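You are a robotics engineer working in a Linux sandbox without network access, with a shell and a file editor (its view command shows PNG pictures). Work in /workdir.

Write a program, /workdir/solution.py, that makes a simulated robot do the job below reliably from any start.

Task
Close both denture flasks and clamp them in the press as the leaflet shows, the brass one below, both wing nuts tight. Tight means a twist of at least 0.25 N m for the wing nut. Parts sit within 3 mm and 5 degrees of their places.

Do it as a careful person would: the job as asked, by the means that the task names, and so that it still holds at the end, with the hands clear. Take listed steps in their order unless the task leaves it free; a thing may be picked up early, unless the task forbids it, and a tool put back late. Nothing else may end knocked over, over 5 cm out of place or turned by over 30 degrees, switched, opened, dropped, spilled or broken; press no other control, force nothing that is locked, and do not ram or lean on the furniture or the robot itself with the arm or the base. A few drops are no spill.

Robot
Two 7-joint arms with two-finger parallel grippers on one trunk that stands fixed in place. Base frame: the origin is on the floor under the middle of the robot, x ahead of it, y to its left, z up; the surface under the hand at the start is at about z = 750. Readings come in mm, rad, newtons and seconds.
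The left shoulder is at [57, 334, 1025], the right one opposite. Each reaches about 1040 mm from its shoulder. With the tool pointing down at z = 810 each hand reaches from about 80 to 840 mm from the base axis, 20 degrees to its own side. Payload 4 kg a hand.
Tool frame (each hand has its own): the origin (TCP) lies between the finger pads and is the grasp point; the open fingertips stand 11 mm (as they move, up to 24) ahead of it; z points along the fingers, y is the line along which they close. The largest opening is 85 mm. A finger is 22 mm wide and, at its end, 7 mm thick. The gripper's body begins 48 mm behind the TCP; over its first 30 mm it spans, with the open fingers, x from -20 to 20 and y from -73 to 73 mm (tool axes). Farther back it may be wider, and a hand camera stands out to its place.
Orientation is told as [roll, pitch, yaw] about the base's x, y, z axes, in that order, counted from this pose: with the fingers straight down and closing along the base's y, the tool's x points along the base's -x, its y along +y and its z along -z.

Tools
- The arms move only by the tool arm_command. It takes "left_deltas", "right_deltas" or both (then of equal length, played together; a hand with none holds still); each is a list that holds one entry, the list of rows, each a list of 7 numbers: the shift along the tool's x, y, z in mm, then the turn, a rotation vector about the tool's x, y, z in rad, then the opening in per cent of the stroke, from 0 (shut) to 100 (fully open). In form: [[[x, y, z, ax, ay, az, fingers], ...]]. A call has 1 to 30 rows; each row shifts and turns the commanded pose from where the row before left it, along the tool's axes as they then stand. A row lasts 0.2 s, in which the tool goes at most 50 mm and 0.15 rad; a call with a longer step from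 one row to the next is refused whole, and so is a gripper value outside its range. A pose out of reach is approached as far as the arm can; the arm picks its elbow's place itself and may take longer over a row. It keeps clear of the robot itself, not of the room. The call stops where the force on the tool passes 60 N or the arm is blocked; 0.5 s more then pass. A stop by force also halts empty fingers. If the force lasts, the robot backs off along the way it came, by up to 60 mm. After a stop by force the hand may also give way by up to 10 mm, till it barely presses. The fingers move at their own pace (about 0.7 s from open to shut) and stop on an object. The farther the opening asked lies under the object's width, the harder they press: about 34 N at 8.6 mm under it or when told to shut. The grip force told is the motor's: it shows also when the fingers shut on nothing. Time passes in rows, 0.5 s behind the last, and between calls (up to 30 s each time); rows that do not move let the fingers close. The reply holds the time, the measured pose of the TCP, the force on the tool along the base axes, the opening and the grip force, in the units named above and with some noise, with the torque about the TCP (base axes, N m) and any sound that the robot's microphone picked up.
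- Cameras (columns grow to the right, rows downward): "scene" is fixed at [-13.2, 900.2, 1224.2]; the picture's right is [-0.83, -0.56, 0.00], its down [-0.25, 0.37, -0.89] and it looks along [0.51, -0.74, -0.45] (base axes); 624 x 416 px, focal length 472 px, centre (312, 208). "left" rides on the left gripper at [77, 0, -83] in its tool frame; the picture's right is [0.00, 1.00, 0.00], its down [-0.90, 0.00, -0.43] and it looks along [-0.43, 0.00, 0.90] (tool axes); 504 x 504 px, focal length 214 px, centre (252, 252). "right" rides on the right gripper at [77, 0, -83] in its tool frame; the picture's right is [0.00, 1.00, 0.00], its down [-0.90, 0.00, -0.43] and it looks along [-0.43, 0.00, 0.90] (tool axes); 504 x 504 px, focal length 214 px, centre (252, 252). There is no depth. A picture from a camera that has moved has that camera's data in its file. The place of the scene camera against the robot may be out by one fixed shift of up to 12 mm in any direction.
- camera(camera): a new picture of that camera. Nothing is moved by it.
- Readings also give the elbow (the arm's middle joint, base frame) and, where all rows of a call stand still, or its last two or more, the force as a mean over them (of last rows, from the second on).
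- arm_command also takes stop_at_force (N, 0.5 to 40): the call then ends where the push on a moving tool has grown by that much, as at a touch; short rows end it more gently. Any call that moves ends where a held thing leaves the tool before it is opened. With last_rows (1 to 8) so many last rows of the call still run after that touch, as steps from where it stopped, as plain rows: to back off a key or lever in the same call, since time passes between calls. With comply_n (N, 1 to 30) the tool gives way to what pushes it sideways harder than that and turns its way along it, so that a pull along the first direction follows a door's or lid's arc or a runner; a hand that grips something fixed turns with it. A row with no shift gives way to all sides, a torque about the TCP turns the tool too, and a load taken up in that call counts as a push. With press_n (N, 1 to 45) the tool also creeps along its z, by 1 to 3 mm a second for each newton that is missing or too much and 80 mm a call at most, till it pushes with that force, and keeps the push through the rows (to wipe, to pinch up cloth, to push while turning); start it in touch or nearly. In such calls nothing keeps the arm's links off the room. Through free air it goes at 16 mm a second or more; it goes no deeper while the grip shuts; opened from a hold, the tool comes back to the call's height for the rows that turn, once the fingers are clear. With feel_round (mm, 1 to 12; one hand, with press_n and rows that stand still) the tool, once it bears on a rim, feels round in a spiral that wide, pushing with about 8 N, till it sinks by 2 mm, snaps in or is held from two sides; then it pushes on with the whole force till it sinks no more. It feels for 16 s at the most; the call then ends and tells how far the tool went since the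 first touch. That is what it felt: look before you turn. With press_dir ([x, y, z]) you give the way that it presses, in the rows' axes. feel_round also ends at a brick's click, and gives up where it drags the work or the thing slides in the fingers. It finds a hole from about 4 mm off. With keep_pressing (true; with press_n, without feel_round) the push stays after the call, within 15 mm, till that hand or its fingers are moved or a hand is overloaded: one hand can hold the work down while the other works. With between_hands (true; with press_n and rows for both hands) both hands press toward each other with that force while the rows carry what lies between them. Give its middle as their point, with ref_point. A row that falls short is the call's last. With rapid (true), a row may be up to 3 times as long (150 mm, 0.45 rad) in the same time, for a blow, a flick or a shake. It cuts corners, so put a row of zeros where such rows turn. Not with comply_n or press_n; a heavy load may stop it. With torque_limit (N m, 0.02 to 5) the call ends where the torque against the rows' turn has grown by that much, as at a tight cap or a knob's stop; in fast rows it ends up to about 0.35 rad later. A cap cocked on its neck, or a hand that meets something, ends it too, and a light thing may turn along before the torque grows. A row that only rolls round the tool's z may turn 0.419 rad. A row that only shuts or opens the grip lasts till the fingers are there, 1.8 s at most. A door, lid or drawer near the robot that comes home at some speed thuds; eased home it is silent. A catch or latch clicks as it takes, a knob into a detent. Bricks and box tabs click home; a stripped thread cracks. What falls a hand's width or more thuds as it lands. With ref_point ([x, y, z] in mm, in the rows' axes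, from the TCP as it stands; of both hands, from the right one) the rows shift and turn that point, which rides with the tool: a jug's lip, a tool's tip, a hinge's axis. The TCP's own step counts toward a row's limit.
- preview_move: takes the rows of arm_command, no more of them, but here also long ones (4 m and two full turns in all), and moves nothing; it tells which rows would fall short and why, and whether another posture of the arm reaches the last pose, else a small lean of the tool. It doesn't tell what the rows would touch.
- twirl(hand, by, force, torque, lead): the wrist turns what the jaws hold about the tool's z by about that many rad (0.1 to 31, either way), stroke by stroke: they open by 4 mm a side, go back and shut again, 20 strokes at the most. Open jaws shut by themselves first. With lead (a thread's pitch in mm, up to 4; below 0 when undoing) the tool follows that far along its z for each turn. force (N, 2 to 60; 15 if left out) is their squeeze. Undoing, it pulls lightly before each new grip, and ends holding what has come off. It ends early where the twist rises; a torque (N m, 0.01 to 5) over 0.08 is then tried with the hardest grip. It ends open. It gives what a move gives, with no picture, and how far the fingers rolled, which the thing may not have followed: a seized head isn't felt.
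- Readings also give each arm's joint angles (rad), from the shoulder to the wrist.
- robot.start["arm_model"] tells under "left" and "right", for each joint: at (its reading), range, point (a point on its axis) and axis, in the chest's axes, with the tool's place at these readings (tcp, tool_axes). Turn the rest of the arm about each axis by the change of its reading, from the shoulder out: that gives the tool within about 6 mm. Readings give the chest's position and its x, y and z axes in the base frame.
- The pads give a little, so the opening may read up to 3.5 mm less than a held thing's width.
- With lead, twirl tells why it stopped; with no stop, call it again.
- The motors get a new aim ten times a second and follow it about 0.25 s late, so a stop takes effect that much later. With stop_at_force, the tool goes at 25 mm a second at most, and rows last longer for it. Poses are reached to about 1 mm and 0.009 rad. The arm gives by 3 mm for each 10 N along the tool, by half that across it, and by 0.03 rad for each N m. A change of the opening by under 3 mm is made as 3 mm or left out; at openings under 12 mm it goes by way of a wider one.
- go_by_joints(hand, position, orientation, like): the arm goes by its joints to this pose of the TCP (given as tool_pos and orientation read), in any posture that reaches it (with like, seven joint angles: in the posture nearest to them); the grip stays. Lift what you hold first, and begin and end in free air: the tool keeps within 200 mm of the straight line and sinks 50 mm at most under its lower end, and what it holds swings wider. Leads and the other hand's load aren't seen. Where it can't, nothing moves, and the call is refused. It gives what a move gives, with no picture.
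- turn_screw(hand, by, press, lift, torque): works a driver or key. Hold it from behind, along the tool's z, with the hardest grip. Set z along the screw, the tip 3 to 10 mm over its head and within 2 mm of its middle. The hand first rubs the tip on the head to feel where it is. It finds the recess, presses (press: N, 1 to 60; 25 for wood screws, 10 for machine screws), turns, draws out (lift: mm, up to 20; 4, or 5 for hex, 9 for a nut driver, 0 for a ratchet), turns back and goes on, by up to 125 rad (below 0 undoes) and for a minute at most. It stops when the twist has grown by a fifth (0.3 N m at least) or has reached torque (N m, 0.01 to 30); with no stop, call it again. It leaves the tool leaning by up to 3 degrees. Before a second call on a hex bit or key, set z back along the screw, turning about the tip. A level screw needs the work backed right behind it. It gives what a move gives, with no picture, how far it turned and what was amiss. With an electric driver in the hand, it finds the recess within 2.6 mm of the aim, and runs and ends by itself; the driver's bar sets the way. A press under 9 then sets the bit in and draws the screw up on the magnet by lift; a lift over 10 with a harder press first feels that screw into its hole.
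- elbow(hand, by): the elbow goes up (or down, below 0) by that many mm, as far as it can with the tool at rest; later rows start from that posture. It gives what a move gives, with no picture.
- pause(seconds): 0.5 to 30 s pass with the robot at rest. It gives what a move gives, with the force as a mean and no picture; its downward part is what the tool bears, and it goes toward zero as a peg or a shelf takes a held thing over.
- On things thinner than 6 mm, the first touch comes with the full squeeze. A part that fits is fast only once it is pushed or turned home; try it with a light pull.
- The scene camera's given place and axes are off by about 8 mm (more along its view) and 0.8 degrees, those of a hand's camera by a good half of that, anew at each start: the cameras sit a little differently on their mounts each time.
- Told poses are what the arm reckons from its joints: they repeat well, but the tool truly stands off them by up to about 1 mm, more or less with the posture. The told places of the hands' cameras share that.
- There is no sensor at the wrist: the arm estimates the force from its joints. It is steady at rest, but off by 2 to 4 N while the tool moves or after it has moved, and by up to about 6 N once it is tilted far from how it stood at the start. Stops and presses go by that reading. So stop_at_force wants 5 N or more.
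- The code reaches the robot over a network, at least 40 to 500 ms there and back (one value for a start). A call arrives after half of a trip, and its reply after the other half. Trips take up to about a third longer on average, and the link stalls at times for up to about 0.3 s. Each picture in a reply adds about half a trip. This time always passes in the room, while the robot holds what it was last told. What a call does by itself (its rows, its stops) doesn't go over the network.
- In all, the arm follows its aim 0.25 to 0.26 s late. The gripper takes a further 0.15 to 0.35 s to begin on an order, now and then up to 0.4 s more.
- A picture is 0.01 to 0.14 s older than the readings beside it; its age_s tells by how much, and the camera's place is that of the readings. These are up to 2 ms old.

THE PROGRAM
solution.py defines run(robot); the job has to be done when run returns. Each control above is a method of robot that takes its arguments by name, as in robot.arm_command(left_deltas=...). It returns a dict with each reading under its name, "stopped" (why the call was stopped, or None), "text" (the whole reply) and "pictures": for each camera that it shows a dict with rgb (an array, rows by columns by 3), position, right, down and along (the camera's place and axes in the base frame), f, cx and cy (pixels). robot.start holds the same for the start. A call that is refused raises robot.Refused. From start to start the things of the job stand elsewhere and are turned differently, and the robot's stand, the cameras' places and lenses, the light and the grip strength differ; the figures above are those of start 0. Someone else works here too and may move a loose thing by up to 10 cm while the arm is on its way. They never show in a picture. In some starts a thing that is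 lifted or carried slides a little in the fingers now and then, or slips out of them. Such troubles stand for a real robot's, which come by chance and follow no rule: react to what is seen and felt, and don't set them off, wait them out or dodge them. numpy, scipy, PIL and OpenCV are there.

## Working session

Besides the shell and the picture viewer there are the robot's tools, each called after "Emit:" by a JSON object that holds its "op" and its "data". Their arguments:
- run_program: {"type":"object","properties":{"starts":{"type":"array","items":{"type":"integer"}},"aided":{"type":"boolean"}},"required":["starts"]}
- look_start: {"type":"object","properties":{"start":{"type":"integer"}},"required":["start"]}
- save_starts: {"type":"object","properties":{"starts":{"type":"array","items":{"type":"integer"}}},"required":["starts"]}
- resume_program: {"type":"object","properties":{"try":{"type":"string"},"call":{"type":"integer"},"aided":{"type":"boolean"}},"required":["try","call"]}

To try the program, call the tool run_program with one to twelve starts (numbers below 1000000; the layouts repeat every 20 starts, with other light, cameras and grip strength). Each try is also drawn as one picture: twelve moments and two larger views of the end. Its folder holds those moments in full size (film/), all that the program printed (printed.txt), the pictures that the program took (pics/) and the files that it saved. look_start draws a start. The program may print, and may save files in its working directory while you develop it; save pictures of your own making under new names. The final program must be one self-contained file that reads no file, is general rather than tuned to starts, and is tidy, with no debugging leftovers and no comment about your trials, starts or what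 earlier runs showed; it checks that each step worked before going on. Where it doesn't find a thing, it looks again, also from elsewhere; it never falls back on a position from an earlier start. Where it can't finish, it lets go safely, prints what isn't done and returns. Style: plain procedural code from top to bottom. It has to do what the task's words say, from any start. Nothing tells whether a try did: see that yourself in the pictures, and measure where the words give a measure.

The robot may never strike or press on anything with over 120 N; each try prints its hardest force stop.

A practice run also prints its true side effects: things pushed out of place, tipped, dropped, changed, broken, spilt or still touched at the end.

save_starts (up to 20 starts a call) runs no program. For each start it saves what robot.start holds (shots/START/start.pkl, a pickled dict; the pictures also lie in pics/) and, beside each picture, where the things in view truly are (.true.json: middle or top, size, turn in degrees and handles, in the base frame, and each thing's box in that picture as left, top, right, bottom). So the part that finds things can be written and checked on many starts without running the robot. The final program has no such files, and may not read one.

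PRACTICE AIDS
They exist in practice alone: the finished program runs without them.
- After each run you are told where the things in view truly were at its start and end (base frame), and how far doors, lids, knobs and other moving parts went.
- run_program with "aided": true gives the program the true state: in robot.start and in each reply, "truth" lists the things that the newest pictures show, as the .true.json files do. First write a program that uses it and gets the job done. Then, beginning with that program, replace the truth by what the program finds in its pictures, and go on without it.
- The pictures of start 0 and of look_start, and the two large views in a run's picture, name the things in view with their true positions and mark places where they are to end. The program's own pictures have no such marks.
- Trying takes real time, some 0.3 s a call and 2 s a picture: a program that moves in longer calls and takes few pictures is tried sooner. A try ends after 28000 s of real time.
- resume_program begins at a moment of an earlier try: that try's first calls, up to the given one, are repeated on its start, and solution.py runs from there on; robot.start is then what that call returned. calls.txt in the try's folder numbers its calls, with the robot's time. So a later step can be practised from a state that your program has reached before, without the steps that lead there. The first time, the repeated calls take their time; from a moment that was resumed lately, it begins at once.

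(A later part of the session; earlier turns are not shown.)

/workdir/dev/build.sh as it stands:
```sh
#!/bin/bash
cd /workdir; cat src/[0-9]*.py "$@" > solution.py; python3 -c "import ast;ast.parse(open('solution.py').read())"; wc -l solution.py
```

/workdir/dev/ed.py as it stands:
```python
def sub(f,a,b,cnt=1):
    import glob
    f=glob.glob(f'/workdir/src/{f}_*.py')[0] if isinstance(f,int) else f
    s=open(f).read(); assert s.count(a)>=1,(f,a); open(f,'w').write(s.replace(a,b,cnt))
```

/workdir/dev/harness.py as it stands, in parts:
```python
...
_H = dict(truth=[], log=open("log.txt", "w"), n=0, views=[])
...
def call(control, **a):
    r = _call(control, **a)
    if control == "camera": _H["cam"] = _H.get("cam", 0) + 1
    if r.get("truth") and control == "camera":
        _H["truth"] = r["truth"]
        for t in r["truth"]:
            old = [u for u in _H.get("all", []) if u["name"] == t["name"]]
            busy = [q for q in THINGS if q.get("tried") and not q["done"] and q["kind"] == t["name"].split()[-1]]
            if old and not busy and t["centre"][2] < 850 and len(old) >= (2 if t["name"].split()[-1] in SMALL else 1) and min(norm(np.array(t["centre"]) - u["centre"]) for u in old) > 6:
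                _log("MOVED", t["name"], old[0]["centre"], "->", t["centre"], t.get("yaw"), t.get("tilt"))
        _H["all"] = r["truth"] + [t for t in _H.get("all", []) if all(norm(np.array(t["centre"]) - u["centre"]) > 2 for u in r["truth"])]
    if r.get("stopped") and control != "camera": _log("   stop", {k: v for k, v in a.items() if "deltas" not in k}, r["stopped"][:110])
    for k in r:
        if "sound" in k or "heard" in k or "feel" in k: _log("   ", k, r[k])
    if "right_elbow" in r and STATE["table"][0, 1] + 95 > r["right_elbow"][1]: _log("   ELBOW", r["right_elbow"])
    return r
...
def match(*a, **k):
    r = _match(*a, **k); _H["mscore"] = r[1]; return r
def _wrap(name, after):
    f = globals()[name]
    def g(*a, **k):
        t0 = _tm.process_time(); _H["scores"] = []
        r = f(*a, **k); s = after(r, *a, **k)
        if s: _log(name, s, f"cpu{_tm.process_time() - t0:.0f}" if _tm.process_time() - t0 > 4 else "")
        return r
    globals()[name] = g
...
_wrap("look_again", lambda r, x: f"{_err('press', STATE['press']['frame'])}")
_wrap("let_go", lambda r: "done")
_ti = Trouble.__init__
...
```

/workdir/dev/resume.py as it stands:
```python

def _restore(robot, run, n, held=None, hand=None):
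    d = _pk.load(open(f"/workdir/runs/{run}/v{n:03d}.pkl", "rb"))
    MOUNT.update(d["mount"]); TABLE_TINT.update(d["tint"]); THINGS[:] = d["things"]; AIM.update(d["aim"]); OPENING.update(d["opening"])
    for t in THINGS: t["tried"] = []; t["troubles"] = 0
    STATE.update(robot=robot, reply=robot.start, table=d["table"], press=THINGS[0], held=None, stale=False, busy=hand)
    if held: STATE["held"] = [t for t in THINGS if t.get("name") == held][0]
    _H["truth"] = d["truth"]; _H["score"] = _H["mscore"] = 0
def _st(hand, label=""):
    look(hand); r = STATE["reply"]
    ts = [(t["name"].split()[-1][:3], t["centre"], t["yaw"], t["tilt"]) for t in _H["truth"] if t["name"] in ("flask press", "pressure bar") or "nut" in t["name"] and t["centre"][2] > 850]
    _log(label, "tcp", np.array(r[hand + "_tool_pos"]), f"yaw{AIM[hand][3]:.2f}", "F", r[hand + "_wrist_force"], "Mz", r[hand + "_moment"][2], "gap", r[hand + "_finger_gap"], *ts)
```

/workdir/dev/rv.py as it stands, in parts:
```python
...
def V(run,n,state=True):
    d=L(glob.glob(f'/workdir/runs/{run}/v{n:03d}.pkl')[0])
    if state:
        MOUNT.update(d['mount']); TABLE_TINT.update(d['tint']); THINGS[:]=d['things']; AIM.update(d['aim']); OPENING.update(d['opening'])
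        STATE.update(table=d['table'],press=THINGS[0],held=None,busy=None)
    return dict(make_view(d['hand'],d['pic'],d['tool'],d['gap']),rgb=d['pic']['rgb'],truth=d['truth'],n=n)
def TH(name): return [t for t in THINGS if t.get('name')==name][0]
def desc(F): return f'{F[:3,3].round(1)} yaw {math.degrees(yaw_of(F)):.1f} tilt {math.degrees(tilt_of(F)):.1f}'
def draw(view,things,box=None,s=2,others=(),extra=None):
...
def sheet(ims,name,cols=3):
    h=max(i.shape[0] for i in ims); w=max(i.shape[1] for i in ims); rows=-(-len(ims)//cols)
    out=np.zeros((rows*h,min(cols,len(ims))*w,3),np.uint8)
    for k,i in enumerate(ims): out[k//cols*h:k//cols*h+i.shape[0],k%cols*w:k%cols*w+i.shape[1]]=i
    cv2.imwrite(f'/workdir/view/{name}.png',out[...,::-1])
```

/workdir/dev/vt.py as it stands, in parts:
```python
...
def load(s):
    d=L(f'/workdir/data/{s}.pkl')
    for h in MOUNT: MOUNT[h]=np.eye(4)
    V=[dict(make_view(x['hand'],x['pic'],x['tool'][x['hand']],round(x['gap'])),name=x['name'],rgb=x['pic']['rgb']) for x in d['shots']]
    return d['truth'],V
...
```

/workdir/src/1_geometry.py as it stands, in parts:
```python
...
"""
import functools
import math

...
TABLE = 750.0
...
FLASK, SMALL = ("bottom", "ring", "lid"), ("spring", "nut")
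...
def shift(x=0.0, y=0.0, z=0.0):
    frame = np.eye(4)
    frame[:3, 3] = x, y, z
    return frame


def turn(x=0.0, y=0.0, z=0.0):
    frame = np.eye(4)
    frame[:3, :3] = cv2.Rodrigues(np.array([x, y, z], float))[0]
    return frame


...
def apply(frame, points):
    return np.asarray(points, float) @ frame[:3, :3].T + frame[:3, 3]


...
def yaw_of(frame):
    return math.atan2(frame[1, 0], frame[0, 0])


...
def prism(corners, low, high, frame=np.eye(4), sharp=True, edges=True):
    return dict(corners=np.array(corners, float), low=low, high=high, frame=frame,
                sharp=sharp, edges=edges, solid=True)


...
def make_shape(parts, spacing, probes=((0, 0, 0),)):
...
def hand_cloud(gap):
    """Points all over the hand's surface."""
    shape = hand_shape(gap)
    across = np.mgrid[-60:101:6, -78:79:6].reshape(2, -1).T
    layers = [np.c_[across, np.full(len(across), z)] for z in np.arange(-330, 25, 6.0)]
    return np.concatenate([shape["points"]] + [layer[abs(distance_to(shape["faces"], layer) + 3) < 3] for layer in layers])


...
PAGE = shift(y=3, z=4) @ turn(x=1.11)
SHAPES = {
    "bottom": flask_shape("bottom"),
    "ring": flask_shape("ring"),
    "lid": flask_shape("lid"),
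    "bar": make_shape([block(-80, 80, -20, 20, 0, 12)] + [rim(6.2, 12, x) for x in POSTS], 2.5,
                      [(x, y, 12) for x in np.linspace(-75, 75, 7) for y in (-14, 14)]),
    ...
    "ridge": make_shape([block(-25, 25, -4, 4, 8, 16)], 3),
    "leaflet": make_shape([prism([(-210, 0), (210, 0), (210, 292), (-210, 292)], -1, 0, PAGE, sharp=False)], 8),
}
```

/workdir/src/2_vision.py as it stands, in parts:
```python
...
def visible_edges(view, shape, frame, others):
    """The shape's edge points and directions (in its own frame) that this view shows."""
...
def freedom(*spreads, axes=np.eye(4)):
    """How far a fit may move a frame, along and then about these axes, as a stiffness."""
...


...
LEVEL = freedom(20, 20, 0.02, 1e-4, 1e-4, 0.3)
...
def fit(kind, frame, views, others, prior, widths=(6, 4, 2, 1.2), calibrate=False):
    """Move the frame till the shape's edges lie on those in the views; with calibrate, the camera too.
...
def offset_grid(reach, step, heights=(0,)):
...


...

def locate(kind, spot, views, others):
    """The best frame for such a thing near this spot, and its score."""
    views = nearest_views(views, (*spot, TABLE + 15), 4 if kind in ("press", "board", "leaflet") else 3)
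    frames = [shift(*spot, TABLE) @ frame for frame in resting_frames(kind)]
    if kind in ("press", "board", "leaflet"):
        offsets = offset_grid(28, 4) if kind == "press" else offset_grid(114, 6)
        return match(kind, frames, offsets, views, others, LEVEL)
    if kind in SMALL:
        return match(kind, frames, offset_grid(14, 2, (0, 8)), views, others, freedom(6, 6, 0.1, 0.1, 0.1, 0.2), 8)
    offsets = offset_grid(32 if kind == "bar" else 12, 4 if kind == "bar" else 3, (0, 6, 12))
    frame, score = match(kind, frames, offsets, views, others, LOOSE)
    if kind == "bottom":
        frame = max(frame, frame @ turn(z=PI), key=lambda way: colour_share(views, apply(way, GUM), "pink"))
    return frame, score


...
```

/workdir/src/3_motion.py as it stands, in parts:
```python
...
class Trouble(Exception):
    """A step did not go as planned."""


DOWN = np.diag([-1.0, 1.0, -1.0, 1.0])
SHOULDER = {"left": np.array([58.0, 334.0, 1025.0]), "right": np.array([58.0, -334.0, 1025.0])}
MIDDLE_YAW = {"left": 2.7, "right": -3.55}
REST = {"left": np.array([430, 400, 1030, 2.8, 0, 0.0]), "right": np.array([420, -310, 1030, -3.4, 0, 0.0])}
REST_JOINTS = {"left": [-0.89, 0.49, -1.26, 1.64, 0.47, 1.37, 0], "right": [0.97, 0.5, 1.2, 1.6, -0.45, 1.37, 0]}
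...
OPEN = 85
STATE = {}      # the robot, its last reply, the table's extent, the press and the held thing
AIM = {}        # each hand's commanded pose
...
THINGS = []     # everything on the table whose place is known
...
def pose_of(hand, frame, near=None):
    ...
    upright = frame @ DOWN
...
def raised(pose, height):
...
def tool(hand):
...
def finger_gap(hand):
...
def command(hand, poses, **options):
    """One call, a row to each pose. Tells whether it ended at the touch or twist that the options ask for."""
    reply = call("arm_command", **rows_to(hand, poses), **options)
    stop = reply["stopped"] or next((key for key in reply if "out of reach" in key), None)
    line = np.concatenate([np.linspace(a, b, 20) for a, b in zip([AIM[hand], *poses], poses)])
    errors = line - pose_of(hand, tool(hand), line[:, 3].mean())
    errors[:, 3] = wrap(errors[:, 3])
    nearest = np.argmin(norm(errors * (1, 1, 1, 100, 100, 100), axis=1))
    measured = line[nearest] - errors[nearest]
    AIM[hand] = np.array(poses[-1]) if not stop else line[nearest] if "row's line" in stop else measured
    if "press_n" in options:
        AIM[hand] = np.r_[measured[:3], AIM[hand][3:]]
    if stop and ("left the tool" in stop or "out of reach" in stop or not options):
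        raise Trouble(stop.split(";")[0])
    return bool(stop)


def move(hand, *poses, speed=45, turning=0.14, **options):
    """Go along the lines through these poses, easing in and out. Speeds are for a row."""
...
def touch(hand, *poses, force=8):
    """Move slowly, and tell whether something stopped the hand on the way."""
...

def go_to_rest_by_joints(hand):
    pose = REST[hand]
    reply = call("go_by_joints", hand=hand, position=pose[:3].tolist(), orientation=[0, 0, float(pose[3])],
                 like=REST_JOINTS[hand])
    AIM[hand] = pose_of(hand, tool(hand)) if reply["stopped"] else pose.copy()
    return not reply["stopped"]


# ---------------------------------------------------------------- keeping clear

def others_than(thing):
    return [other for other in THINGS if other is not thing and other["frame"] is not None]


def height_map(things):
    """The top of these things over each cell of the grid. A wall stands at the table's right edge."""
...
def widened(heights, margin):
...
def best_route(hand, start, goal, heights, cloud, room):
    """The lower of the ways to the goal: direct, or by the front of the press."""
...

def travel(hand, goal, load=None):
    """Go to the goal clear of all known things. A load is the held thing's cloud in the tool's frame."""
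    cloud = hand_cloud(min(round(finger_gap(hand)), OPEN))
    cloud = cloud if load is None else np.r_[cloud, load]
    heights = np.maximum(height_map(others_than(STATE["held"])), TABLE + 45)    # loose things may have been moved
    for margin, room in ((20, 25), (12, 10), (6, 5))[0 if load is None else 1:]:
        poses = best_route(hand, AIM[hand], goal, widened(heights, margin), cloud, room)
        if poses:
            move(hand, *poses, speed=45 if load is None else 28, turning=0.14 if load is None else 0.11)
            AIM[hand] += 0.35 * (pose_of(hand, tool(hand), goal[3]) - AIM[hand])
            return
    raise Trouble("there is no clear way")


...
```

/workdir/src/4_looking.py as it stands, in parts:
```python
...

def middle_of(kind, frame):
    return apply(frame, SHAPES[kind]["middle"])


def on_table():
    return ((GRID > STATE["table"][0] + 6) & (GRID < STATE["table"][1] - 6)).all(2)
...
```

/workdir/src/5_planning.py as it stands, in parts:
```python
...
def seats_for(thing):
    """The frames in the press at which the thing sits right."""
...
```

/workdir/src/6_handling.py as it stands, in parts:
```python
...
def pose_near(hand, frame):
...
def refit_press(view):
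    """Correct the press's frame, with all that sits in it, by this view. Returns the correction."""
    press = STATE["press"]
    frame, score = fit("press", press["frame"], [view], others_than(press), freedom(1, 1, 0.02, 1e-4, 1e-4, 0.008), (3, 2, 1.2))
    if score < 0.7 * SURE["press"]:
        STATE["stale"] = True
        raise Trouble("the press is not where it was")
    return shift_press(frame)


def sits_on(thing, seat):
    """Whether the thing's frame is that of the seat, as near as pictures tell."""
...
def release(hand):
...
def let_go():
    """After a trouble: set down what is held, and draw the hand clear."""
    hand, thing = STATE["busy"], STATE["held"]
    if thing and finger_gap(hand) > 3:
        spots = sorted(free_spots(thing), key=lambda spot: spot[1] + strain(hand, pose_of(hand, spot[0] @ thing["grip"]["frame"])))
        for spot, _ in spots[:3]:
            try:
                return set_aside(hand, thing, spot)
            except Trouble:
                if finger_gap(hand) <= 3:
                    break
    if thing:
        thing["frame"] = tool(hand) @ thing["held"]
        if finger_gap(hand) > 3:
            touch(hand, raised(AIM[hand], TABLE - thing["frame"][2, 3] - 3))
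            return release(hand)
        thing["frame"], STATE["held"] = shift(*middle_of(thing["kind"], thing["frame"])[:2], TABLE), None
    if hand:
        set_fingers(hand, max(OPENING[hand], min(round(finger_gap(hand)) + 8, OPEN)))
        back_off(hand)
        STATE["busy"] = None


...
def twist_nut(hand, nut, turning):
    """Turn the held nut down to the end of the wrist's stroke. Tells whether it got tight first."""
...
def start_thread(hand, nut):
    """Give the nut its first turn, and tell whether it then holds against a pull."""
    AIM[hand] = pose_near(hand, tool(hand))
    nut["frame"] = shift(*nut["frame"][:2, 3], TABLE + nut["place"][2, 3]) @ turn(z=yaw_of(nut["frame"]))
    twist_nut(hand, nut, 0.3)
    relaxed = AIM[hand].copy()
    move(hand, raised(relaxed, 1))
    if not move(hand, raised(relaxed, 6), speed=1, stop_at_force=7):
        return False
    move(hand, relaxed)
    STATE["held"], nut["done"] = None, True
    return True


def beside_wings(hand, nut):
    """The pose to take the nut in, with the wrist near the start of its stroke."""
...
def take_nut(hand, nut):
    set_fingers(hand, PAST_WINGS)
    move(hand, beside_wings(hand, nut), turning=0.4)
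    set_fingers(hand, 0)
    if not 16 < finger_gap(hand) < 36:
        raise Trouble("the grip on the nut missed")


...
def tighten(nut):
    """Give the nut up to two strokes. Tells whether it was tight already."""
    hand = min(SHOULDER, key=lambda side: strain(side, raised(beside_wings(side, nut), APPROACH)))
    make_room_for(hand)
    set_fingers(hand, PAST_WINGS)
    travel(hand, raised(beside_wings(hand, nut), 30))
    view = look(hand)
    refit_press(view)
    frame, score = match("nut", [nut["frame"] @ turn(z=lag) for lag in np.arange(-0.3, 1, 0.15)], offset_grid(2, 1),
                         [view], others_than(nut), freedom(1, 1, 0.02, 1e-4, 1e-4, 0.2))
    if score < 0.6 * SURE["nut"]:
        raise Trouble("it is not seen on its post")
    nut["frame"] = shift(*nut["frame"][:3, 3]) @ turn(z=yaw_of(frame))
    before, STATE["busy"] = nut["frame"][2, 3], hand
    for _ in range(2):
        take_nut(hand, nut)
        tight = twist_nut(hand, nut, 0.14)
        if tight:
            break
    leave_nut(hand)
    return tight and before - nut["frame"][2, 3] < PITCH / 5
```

```bash
cd /workdir; grep -h "MOVED\|ELBOW\|heard" runs/033_*/log.txt | cut -c1-150 | head -20; echo 21; sed -n '/== second spring/,$p' runs/033_start21/log.txt | grep -v "take_stock" | cut -c1-200 | head -32; echo 26;  grep -B4 -A3 "TROUBLE it has\|TROUBLE there" runs/033_start26/log.txt | cut -c1-200
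```

```text
[485] MOVED press spring [466.0, 190.0, 760.0] -> [430.0, 229.0, 760.0] -47.0 90
[406] MOVED pressure bar [520.0, -130.0, 792.0] -> [521.0, -130.0, 764.0] -97.0 0
[468] MOVED press spring [354.0, 192.0, 761.0] -> [397.0, 177.0, 761.0] -17.0 0
[945]    ELBOW [165.0, -419.9, 1422.2]
[973]    ELBOW [169.0, -421.0, 1421.1]
[1002]    ELBOW [175.0, -421.2, 1419.1]
[1031]    ELBOW [182.8, -432.1, 1414.1]
[1033]    ELBOW [179.0, -420.9, 1417.9]
[1062]    ELBOW [186.2, -428.1, 1414.1]
[1111]    ELBOW [178.8, -391.1, 1424.0]
21
[471] inspect == second spring v71 ok s0.50 m0.51 err[ 0.3 -0.7  0.7] t93/90 
[471] choose left cost-0.8 w20 pick[406.8 214.4 776.7   1.5   0.7  -0.1] put[520.7  45.4 926.2   1.7  -0.9  -0.1] 
[480] TROUBLE it has been moved v72 ['<module>', 'run', 'install', 'attempt', 'move_part', 'pick_up']
[480] let_go done 
[485] MOVED press spring [466.0, 190.0, 760.0] -> [430.0, 229.0, 760.0] -47.0 90
[489] inspect == second spring v74 ok s0.54 m0.56 err[ 0.4 -1.   0.2] t90/90 
[489] choose left cost0.0 w20 pick[419.5 217.8 779.3   0.7   0.5  -0.5] put[530.1  46.  928.1   1.1  -0.8   0.4] 
[499] settle v75 s0.61 err[ 0.4 -0.9  0.2] t90/90 
[506] see_held v76 s0.65/0.57 gap20.3 fz-1.0 slid[-1.3 -0.2  0.4] rot[ 0.   0.  -0.5] err[ 0.5 -0.7  0.4] t89/90 z35.3 
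[514] see_held v77 s0.67/0.70 gap20.3 fz-1.4 slid[ 1.  -0.4  0.7] rot[ 0.   0.2 -0.4] err[-0.  -1.3  1.9] t0/179 z197.9 
[514] TROUBLE the press is not where it was v77 ['install', 'attempt', 'move_part', 'set_in_press', 'refit_press']
[528] see_held v78 s0.74/0.75 gap20.3 fz2.6 slid[0.9 1.1 0.7] rot[ 0.   0.5 -0.6] err[ 0.8 -1.1  0.9] t1/179 z27.9 
[532]    stop {'stop_at_force': 9} stopped in row 10 (left hand): the force on the tool changed by as much as was asked; the commanded pose now l
[535] let_go done 
[541] TROUBLE left hand out of reach, approached as far as the arm can v78 ['look_again', 'survey', 'look_from', 'travel', 'move', 'command']
[541] let_go done 
[542] TROUBLE left hand out of reach, approached as far as the arm can v78 ['look_again', 'survey', 'look_from', 'travel', 'move', 'command']
[542] let_go done 
[544] TROUBLE left hand out of reach, approached as far as the arm can v78 ['look_again', 'survey', 'look_from', 'travel', 'move', 'command']
[544] let_go done 
[545] TROUBLE left hand out of reach, approached as far as the arm can v78 ['look_again', 'survey', 'look_from', 'travel', 'move', 'command']
[545] let_go done 
[546] TROUBLE left hand out of reach, approached as far as the arm can v78 ['look_again', 'survey', 'look_from', 'travel', 'move', 'command']
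[546] let_go done 
[547] TROUBLE left hand out of reach, approached as far as the arm can v78 ['look_again', 'survey', 'look_from', 'travel', 'move', 'command']
[547] let_go done 
[548] TROUBLE left hand out of reach, approached as far as the arm can v78 ['look_again', 'survey', 'look_from', 'travel', 'move', 'command']
[548] let_go done 
[550] TROUBLE left hand out of reach, approached as far as the arm can v78 ['look_again', 'survey', 'look_from', 'travel', 'move', 'command']
[550] let_go done 
[550] TROUBLE the second spring could not be put in place v78 ['_run_module_as_main', '_run_code', '<module>', 'run', 'install']
26
[444] settle v67 s0.66 err[-0.8 -2.   0.2] y-0 t2/0 
[444] sits_on True [-0.5  0.1  0.2] y0.1 t2.4 
[453] inspect == first spring v69 ok s0.73 m0.74 err[-0.5 -0.4 -0. ] t0/0 
[453] choose left cost3.2 w20 pick[464.5 101.3 784.8   1.1   0.3  -0.2] put[584.  163.6 936.8   0.9   0.3  -0.2] 
[462] TROUBLE it has been moved v70 ['<module>', 'run', 'install', 'attempt', 'move_part', 'pick_up']
[462] let_go done 
[468] MOVED press spring [354.0, 192.0, 761.0] -> [397.0, 177.0, 761.0] -17.0 0
[479] inspect == first spring v74 ok s0.70 m0.71 err[-1.1  0.1 -0. ] t0/0 
--
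[593] start_thread True [589.3 168.8 960.8] [0.1, 3.1, 0.0] 
[693] inspect == second nut v95 ok s0.41 m0.40 err[ -3.2   0.3 -10.9] y-66 t166/0 
[693] choose none 
[693] choose none 
[693] TROUBLE there is no way to take it v95 ['_run_code', '<module>', 'run', 'install', 'attempt', 'move_part']
[693] let_go done 
[701] inspect == second nut v97 ok s0.46 m0.50 err[-0.5 -0.5 -0. ] y-0 t0/0 
[701] choose left cost0.6 w21 pick[339.5 288.5 786.7   2.8   0.    0. ] put[573.   39.7 961.7   3.   -0.    0. ] 
```

```bash
cd /workdir; for s in 7 22; do echo $s; grep -h "tighten\|twist_nut\|TROUBLE\|find_press\|ELB" runs/033_start$s/log.txt | cut -c1-170 | head -28; done
```

```text
7
[83] find_press err[-0.4 -0.3  0. ] y-1 t0/0 s[0.82, 0.77, 0.83, 0.85, 0.75, 0.8, 0.79, 0.81] table [ 242. -486.  990.  732.] cpu9
[834] TROUBLE arm_command was refused: row 1 steps farther than a row can; nothing moved v91 ['tighten', 'take_nut', 'move', 'command', 'call', 'call']
[841] TROUBLE arm_command was refused: row 1 steps farther than a row can; nothing moved v92 ['tighten', 'take_nut', 'move', 'command', 'call', 'call']
[861] twist_nut False Mz-0.04 gap20.7 F[8.1, 10.5, 0.3] 
[873] twist_nut False Mz0.13 gap20.4 F[7.1, 11.5, -0.5] 
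[877] tighten second nut False m0.48 z923.52 (938,48) (938,62) 
[895] twist_nut False Mz0.01 gap20.4 F[-0.8, -0.2, 0.0] 
[908] twist_nut False Mz0.09 gap21.1 F[0.1, -1.4, 0.8] 
[911] tighten first nut False m0.44 z923.93 (937,127) (938,62) 
[915] TROUBLE arm_command was refused: row 1 steps farther than a row can; nothing moved v95 ['tighten', 'take_nut', 'move', 'command', 'call', 'call']
[945]    ELBOW [165.0, -419.9, 1422.2]
[945] TROUBLE stopped in row 12 (right hand): the arm was blocked (upper arm on something outside) v99 ['look_again', 'survey', 'look_from', 'travel', 'move', 'command']
[973]    ELBOW [169.0, -421.0, 1421.1]
[973] TROUBLE stopped in row 14 (right hand): the arm was blocked (upper arm on something outside) v103 ['look_again', 'survey', 'look_from', 'travel', 'move', 'command']
[1002]    ELBOW [175.0, -421.2, 1419.1]
[1002] TROUBLE stopped in row 16 (right hand): the arm was blocked (upper arm on something outside) v107 ['look_again', 'survey', 'look_from', 'travel', 'move', 'command'
[1031]    ELBOW [182.8, -432.1, 1414.1]
[1033]    ELBOW [179.0, -420.9, 1417.9]
[1033] TROUBLE stopped in row 1 (right hand): the arm was blocked (upper arm on something outside) v111 ['look_again', 'survey', 'look_from', 'set_fingers', 'command']
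[1062]    ELBOW [186.2, -428.1, 1414.1]
[1080] TROUBLE arm_command was refused: row 3 steps farther than a row can; nothing moved v119 ['tighten', 'take_nut', 'move', 'command', 'call', 'call']
[1111]    ELBOW [178.8, -391.1, 1424.0]
[1135] twist_nut True Mz-0.07 gap20.7 F[-1.3, -0.1, -1.6] 
[1138] tighten second nut True m0.49 z923.30 (937,127) (937,80) 
[1141] TROUBLE arm_command was refused: row 3 steps farther than a row can; nothing moved v128 ['tighten', 'take_nut', 'move', 'command', 'call', 'call']
[1148] TROUBLE arm_command was refused: row 3 steps farther than a row can; nothing moved v129 ['tighten', 'take_nut', 'move', 'command', 'call', 'call']
[1167] twist_nut True Mz0.11 gap21.1 F[1.5, -1.5, -0.9] 
[1171] tighten first nut True m0.51 z923.63 (937,111) (937,80) 
22
[83] find_press err[-0.6  0.4  0. ] y0 t0/0 s[0.81, 0.81, 0.83, 0.83, 0.82, 0.84, 0.82, 0.85] table [ 298. -536.  990.  678.] cpu8
[856] twist_nut False Mz0.18 gap20.8 F[2.5, -1.5, 0.7] 
[869] twist_nut False Mz0.32 gap20.8 F[2.5, -4.0, 0.7] 
[873] tighten second nut False m0.52 z923.72 (938,100) (938,-121) 
[880] TROUBLE arm_command was refused: row 1 steps farther than a row can; nothing moved v96 ['tighten', 'take_nut', 'move', 'command', 'call', 'call']
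[897] twist_nut True Mz0.09 gap20.8 F[-1.7, -0.4, 0.4] 
[901] tighten second nut False m0.53 z923.10 (937,-146) (938,-121) 
[917] twist_nut False Mz-0.01 gap20.5 F[0.2, -0.6, 1.0] 
[932] twist_nut True Mz0.09 gap20.8 F[-0.3, 2.3, 0.8] 
[936] tighten first nut False m0.56 z924.19 (936,99) (938,-121) 
[944] TROUBLE arm_command was refused: row 3 steps farther than a row can; nothing moved v99 ['tighten', 'take_nut', 'move', 'command', 'call', 'call']
[954] TROUBLE arm_command was refused: row 3 steps farther than a row can; nothing moved v100 ['tighten', 'take_nut', 'move', 'command', 'call', 'call']
[1009] twist_nut True Mz0.24 gap20.8 F[1.1, 0.0, -0.6] 
[1013] tighten second nut True m0.56 z922.95 (936,99) (937,-41) 
[1022] twist_nut True Mz0.17 gap20.8 F[1.3, 0.6, 0.7] 
[1026] tighten first nut True m0.60 z923.97 (936,94) (937,-41) 
```

```bash
cd /workdir; cat > /tmp/a.py <<'E'
exec(open('/workdir/dev/rv.py').read())
ims=[]
v=V('033_start21',77); p=THINGS[0]; print(len(visible_edges(v,SHAPES['press'],p['frame'],others_than(p))[0]), fit('press',p['frame'],[v],others_than(p),freedom(1, 1, 0.02, 1e-4, 1e-4, 0.008),(3,2,1.2))[1])
ims.append(draw(v,[('press',p['frame'])],None,1,others_than(p)))
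vs=[V('033_start26',94),V('033_start26',95)]; t=TH('second nut'); print(desc(t['frame']))
F,s=locate('nut',middle_of('nut',t['frame'])[:2],vs,others_than(t)); print(desc(F),s)
G,s=fit('nut',shift(340,289,758)@turn(z=math.radians(162)),vs,others_than(t),LEVEL,(2,1.2)); print(desc(G),s)
for v in vs: ims+= [draw(v,[('nut',F)],500,4)]
sheet(ims,'a',3)
E
python3 /tmp/a.py; grep -A4 "535\.\|534\." runs/033_start21/calls.txt | head -8
```

```text
34 0.12455505228157389
[305.6 276.6 773.1] yaw 83.9 tilt 116.7
[339.6 288.6 771.5] yaw -87.9 tilt 160.7 0.39986241160675895
[339.5 288.6 758. ] yaw 161.8 tilt 0.0 0.5120770544944624
228 534.8 s arm_command
229 541.3 s arm_command
230 542.5 s arm_command
231 543.6 s arm_command
232 544.7 s arm_command
```

View /workdir/view/a.png

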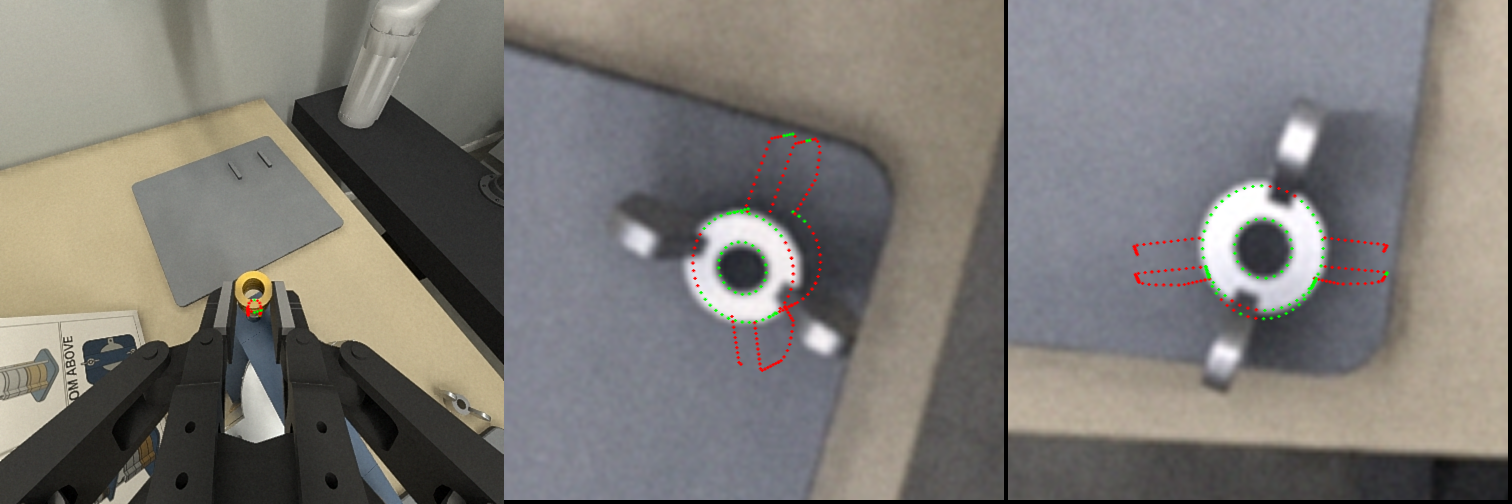

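```bash
cd /workdir; cat > /tmp/e.py <<'E'
def run(robot):
    print(robot.start["text"][:900])
    print({h: [(j["range"]) for j in m["joints"]] if "joints" in m else m for h, m in list(robot.start.get("arm_model", {}).items())[:1]})
E
dev/build.sh dev/harness.py dev/resume.py /tmp/e.py; cat dev/kin.py | head -60; python3 -c "
import pickle;d=pickle.load(open('shots/1/start.pkl','rb'));m=d['arm_model']['left'];print(m if not isinstance(m,dict) else {k:(v if k!='joints' else [j['range'] for j in v]) for k,v in m.items()})"
```

```text
1589 solution.py
import numpy as np, pickle, math
exec(open('/workdir/dev/base1.py').read())
def fk(m,j):
    R=np.eye(3);t=np.zeros(3);ax=[];pt=[]
    for a,p,d in zip(np.array(m['axis']),np.array(m['point']),np.array(j)-m['at']):
        ax.append(R@a);pt.append(R@p+t)
        Q=rot(a*d); t=t+R@(p-Q@p); R=R@Q
    F=np.eye(4);F[:3,:3]=R@np.array(m['tool_axes']).T;F[:3,3]=R@m['tcp']+t
    ax=np.array(ax);pt=np.array(pt)
    J=np.vstack([np.cross(ax,F[:3,3]-pt).T/1000,ax.T])
    F[2,3]+=1024.8
    return F,J,pt+[0,0,1024.8]
def ik(m,j,F,lam=1e-4):
    j=np.array(j,float);lo,hi=np.array(m['range']).T
    for it in range(30):
        A,J,_=fk(m,j)
        e=np.r_[(F[:3,3]-A[:3,3])/1000,Rot.from_matrix(F[:3,:3]@A[:3,:3].T).as_rotvec()]
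        if np.abs(e).max()<1e-4: break
        d=J.T@np.linalg.solve(J@J.T+lam*np.eye(6),e)
        fix=(j+d>hi)|(j+d<lo)
        if fix.any():
            J=J*~fix; d=J.T@np.linalg.solve(J@J.T+lam*np.eye(6),e)
        j=np.clip(j+d*min(1,.2/np.abs(d).max()),lo,hi)
    return j,np.abs(e).max()
if __name__=='__main__':
    np.set_printoptions(precision=3,suppress=True)
    m=pickle.load(open('/workdir/shots/0/start.pkl','rb'))['arm_model']['left']
    j=[-0.574, 0.424, -1.136, 1.566, 0.387, 1.4, 2.548]
    print(fk(m,j)[0])
    for y in np.arange(0,3.3,.1):
        j,e=ik(m,j,to_frame([450,250,1050,y,0,0]))
        if round(y*10)%8==0: print(y,j,e)
    d=pickle.load(open('/workdir/shots/6/start.pkl','rb'));m=d['arm_model']['left'];j=m['at'];h='left'
    P=shift(582,105,750)@spin(math.radians(-97))
    q=to_pose(fk(m,j)[0],0)
    def mv(*qs):
        global q,j
        for q1 in qs:
            for r in leg(q,q1,20,.06): j,e=ik(m,j,to_frame(r))
            q=q1;print(q,j,round(e,4))
    for F,A,Gs in((shift(342,421,758)@spin(math.radians(-17)),P@shift(z=16),BOT),(shift(599,493,758)@spin(math.radians(-172)),P@shift(z=40),RING)):
        G=pick_best(h,F,A,Gs);a=for_hand(h,F@G);b=for_hand(h,A@G)
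        mv(over(q,max(985,q[2])),over(a,985),a,over(a,995),over(b,995),b)
    print([ (np.round(pickle.load(open(f'/workdir/shots/{s}/start.pkl','rb'))['left_joint angles'],1).tolist(),np.round(pickle.load(open(f'/workdir/shots/{s}/start.pkl','rb'))['right_joint angles'],1).tolist()) for s in range(0,20,4)])
{'at': [-0.32062, 0.51609, -0.93654, 1.43239, 0.41504, 1.4001, 2.51956], 'range': [[-3.05433, 3.05433], [-2.19911, 2.19911], [-3.05433, 3.05433], [0.03491, 2.53073], [-3.05433, 3.05433], [-2.04204, 2.04204], [-3.05433, 3.05433]], 'point': [[60.0, 330.0, -128.4], [58.3, 335.1, 0.0], [154.8, 373.9, 183.0], [250.3, 401.6, 368.5], [414.1, 276.7, 335.7], [498.8, 215.7, 317.7], [498.7, 215.5, 150.3]], 'axis': [[0.0, 0.0, -1.0], [-0.3151, 0.9491, 0.0], [0.4683, 0.1555, 0.8698], [0.4783, 0.7831, -0.3975], [0.8004, -0.5749, -0.1696], [0.5834, 0.8122, 0.0], [0.0002, -0.0002, -1.0]], 'slides': [False, False, False, False, False, False, False], 'tcp': [498.7, 215.5, 8.2], 'tool_axes': [[-1.0, 0.0009, -0.0002], [0.0009, 1.0, -0.0002], [0.0002, -0.0002, -1.0]]}
```

Emit:
{"op": "resume_program", "data": {"try": "033_start21", "call": 229}}

```text
start 21: the program ran to its end; ended at 541 s after 0 calls; force stops 0; side effects: none; picture: runs/034_start21/film.png
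truly, at the start (base frame, mm): flask press middle [516.0, 95.0, 843.0], turned -85.0 degrees; brass flask bottom middle [314.0, 481.0, 778.0], turned 165.0 degrees; brass flask ring middle [522.0, 508.0, 775.0], turned 38.0 degrees; brass flask lid middle [528.0, 271.0, 766.0], turned 90.0 degrees; alloy flask bottom middle [307.0, -132.0, 778.0], turned -170.0 degrees; alloy flask ring middle [521.0, -155.0, 775.0], turned -156.0 degrees; alloy flask lid middle [502.0, -336.0, 766.0], turned -66.0 degrees; pressure bar middle [329.0, -341.0, 766.0], turned -108.0 degrees; press spring middle [408.0, 229.0, 760.0], turned 175.0 degrees; press spring middle [348.0, 58.0, 761.0], turned -125.0 degrees; wing nut middle [362.0, 352.0, 771.0], turned -170.0 degrees; wing nut middle [327.0, 213.0, 763.0], turned -59.0 degrees; left flask board middle [455.0, 390.0, 760.0], turned -90.0 degrees; right flask board middle [458.0, -196.0, 758.0], turned -87.0 degrees; flask press leaflet middle [757.0, 139.0, 883.0], turned -88.0 degrees
truly, at the end (base frame, mm): flask press middle [516.0, 95.0, 843.0], turned -85.0 degrees; brass flask bottom middle [516.0, 95.0, 786.0], turned -85.0 degrees; brass flask ring middle [517.0, 95.0, 807.0], turned -85.0 degrees; brass flask lid middle [516.0, 95.0, 826.0], turned 95.0 degrees; alloy flask bottom middle [516.0, 95.0, 848.0], turned -84.0 degrees; alloy flask ring middle [516.0, 95.0, 869.0], turned 95.0 degrees; alloy flask lid middle [516.0, 96.0, 888.0], turned 95.0 degrees; pressure bar middle [516.0, 96.0, 896.0], turned -85.0 degrees; press spring middle [429.0, -9.0, 761.0], turned 36.0 degrees; press spring middle [510.0, 161.0, 913.0], turned -130.0 degrees; wing nut middle [362.0, 352.0, 771.0], turned -170.0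 degrees; wing nut middle [327.0, 213.0, 763.0], turned -59.0 degrees; left flask board middle [455.0, 390.0, 760.0], turned -90.0 degrees; right flask board middle [458.0, -196.0, 758.0], turned -87.0 degrees; flask press leaflet middle [757.0, 139.0, 883.0], turned -88.0 degrees
time_s: 541.3
left_tool_pos: [512.9, 357.0, 989.8]
left_orientation: [-0.246, 0.105, 2.055]
left_wrist_force: [-0.8, 0.7, 1.7]
left_moment: [0.08, -0.04, 0.06]
left_finger_gap: 27.6
left_gripper_force: 0.2
left_joint angles: [-0.702, 1.354, -2.215, 1.812, -1.693, -2.049, 3.061]
left_elbow: [362.9, 605.9, 1120.1]
left hand out of reach, approached as far as the arm can: row 17 (row 17: joint 6, 7 at its end (1 is at the shoulder); short by 32.0 mm and 0.105 rad)
right_tool_pos: [419.9, -310.2, 1030.3]
right_orientation: [-0.002, 0.001, 2.883]
right_wrist_force: [-1.2, -0.9, -0.5]
right_moment: [-0.08, -0.32, 0.22]
right_finger_gap: 47.6
right_gripper_force: 0.1
right_joint angles: [1.127, 0.374, 1.468, 1.778, -0.386, 1.339, 0.168]
right_elbow: [138.0, -190.1, 1414.0]
left joints allow a turn about the tool's z of: [0.0, -6.283]
chest position: [-0.1, -0.1, 1024.8]
chest axes: [[1.0, 0.0, 
{'left': {'at': [-0.43703, 0.32934, -0.80529, 1.41162, 0.23597, 1.49924, 2.78363], 'range': [[-3.05433, 3.05433], [-2.19911, 2.19911], [-3.05433, 3.05433], [0.03491, 2.53073], [-3.05433, 3.05433], [-2.04204, 2.04204], [-3.05433, 3.05433]], 'point': [[60.0, 330.0, -128.4], [57.7, 334.9, 0.0], [116.7, 369.4, 199.1], [176.3, 392.4, 399.6], [368.9, 313.7, 386.2], [467.8, 276.6, 378.7], [467.8, 276.4, 211.2]], 'axis': [[0.0, 0.0, -1.0], [-0.4232, 0.906, 0.0], [0.293, 0.1369, 0.9463], [0.3249, 0.9165, -0.2332], [0.9343, -0.3494, -0.0714], [0.3503, 0.9367, 0.0], [0.0001, -0.0001, -1.0]], 'slides': [False, False, False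, False, False, False, False], 'tcp': [467.8, 276.4, 69.2], 'tool_axes': [[-1.0, -0.0001, -0.0001], [-0.0001, 1.0, -0.0001], [0.0001, -0.0001, -1.0]]}}
```

```bash
cd /workdir
python3 - <<'E'
exec(open('dev/ed.py').read())
sub(3,'''def go_to_rest_by_joints(hand):
    pose = REST[hand]
    reply = call("go_by_joints", hand=hand, position=pose[:3].tolist(), orientation=[0, 0, float(pose[3])],
                 like=REST_JOINTS[hand])
    AIM[hand] = pose_of(hand, tool(hand)) if reply["stopped"] else pose.copy()
    return not reply["stopped"]
''','''def go_to_rest_by_joints(hand):
    pose = REST[hand]
    reply = call("go_by_joints", hand=hand, position=pose[:3].tolist(), orientation=[0, 0, float(pose[3])],
                 like=REST_JOINTS[hand])
    AIM[hand] = pose_of(hand, tool(hand)) if reply["stopped"] else pose.copy()
    if reply["stopped"]:
        raise Trouble(reply["stopped"].split(";")[0])


def out_of_posture(hand):
    """Whether the wrist has flipped over or the elbow has wandered, as they do after many moves."""
    joints = STATE["reply"][hand + "_joint angles"]
    return joints[5] < 0 or joints[1] < 0 or abs(joints[2] - REST_JOINTS[hand][2]) > 0.9
''')
s=open('src/3_motion.py').read()
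s=s[:s.index('def travel(')]+'''def go_clear(hand, goal, load):
    """Go to the goal clear of all known things. A load is the held thing's cloud in the tool's frame."""
    cloud = hand_cloud(min(round(finger_gap(hand)), OPEN))
    cloud = cloud if load is None else np.r_[cloud, load]
    heights = np.maximum(height_map(others_than(STATE["held"])), TABLE + 45)    # loose things may have been moved
    for margin, room in ((20, 25), (12, 10), (6, 5))[0 if load is None else 1:]:
        poses = best_route(hand, AIM[hand], goal, widened(heights, margin), cloud, room)
        if poses:
            move(hand, *poses, speed=45 if load is None else 28, turning=0.14 if load is None else 0.11)
            AIM[hand] += 0.35 * (pose_of(hand, tool(hand), goal[3]) - AIM[hand])
            return
    raise Trouble("there is no clear way")


def rest(hand, load=None):
    """Bring the arm to its rest: in a clear line as far as it can, and the remainder by its joints."""
    with contextlib.suppress(OutOfReach):
        go_clear(hand, REST[hand], load)
    go_to_rest_by_joints(hand)


def travel(hand, goal, load=None):
    """Go to the goal, by way of the rest if the arm's posture calls for it."""
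    light = load is None or STATE["held"]["kind"] in SMALL
    if not (light and out_of_posture(hand)):
        with contextlib.suppress(OutOfReach):
            return go_clear(hand, goal, load)
    rest(hand, load)
    go_clear(hand, goal, load)


def make_room_for(hand):
    other = "left" if hand == "right" else "right"
    if norm(AIM[other][:3] - REST[other][:3]) > 20:
        rest(other)
'''
s=s.replace('''    """A step did not go as planned."""
''','''    """A step did not go as planned."""


class OutOfReach(Trouble):
    """The arm's joints could not follow a move."""
''')
s=s.replace('''    if stop and ("left the tool" in stop or "out of reach" in stop or not options):
''','''    if stop and "out of reach" in stop:
        raise OutOfReach(stop)
    if stop and ("left the tool" in stop or not options):
''')
open('src/3_motion.py','w').write(s)
sub(1,'import functools\n','import contextlib\nimport functools\n')
sub(6,'''    frame, score = fit("press", press["frame"], [view], others_than(press), freedom(1, 1, 0.02, 1e-4, 1e-4, 0.008), (3, 2, 1.2))
''','''    if len(visible_edges(view, SHAPES["press"], press["frame"], others_than(press))[0]) < 80:
        return np.eye(4)
    frame, score = fit("press", press["frame"], [view], others_than(press), freedom(1, 1, 0.02, 1e-4, 1e-4, 0.008), (3, 2, 1.2))
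''')
sub(6,'''    twist_nut(hand, nut, 0.3)
''','''    twist_nut(hand, nut, 0.14)
''')
sub(6,'''    move(hand, beside_wings(hand, nut), turning=0.4)
''','''    pose = beside_wings(hand, nut)
    move(hand, np.r_[AIM[hand][:3], pose[3], AIM[hand][4:]], turning=0.4)
    move(hand, pose, speed=10)
''')
sub(6,'''    nut["frame"] = shift(*nut["frame"][:3, 3]) @ turn(z=yaw_of(frame))
''','''    nut["frame"] = shift(*frame[:2, 3], nut["frame"][2, 3]) @ turn(z=yaw_of(frame))
''')
sub(6,'''    if thing and finger_gap(hand) > 3:
        spots''','''    if thing and finger_gap(hand) > 3 and touch(hand, raised(AIM[hand], 8), force=15):    # it is fast where it is
        move(hand, raised(pose_near(hand, tool(hand)), 1))
        thing["done"] = thing["kind"] == "nut" and sits_on(thing, seats_for(thing)[0][0])
        return release(hand)
    if thing and finger_gap(hand) > 3:
        spots''')
sub(2,'''        return match(kind, frames, offset_grid(14, 2, (0, 8)), views, others, freedom(6, 6, 0.1, 0.1, 0.1, 0.2), 8)
''','''        frame, score = match(kind, frames, offset_grid(14, 2, (0, 8)), views, others, freedom(6, 6, 0.1, 0.1, 0.1, 0.2), 8)
        middle = middle_of(kind, frame)[:2]
        if again and norm(middle - spot) > 10:
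            return max((frame, score), locate(kind, middle, views, others, False), key=lambda result: result[1])
        return frame, score
''')
sub(2,'def locate(kind, spot, views, others):','def locate(kind, spot, views, others, again=True):')
sub(4,'''def middle_of(kind, frame):
    return apply(frame, SHAPES[kind]["middle"])


''','')
sub(1,'''"leaflet": make_shape([prism([(-210, 0), (210, 0), (210, 292), (-210, 292)], -1, 0, PAGE, sharp=False)], 8),
}
''','''"leaflet": make_shape([prism([(-210, 0), (210, 0), (210, 292), (-210, 292)], -1, 0, PAGE, sharp=False)], 8),
}


def middle_of(kind, frame):
    return apply(frame, SHAPES[kind]["middle"])
''')
sub('dev/harness.py','''    if "right_elbow" in r and''','''    if control in ("arm_command", "go_by_joints"):
        h = a.get("hand") or ("left" if "left_deltas" in a else "right")
        print(r["time_s"], control[:2], h, *r[h + "_joint angles"], *r[h + "_elbow"], *r[h + "_tool_pos"], *r[h + "_wrist_force"], file=_H.setdefault("j", open("joints.txt", "w") if "j" not in _H else None), flush=True)
    if "right_elbow" in r and''')
sub('dev/harness.py','''_wrap("let_go"''','''_wrap("out_of_posture", lambda r, h: f"{h} {STATE['reply'][h + '_joint angles']}" if r else "")
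_wrap("let_go"''')
sub('dev/harness.py','''old[0]["centre"], "->"''','''[u["centre"] for u in old], "->"''')
E
dev/build.sh dev/harness.py
```

```text
1618 solution.py
```

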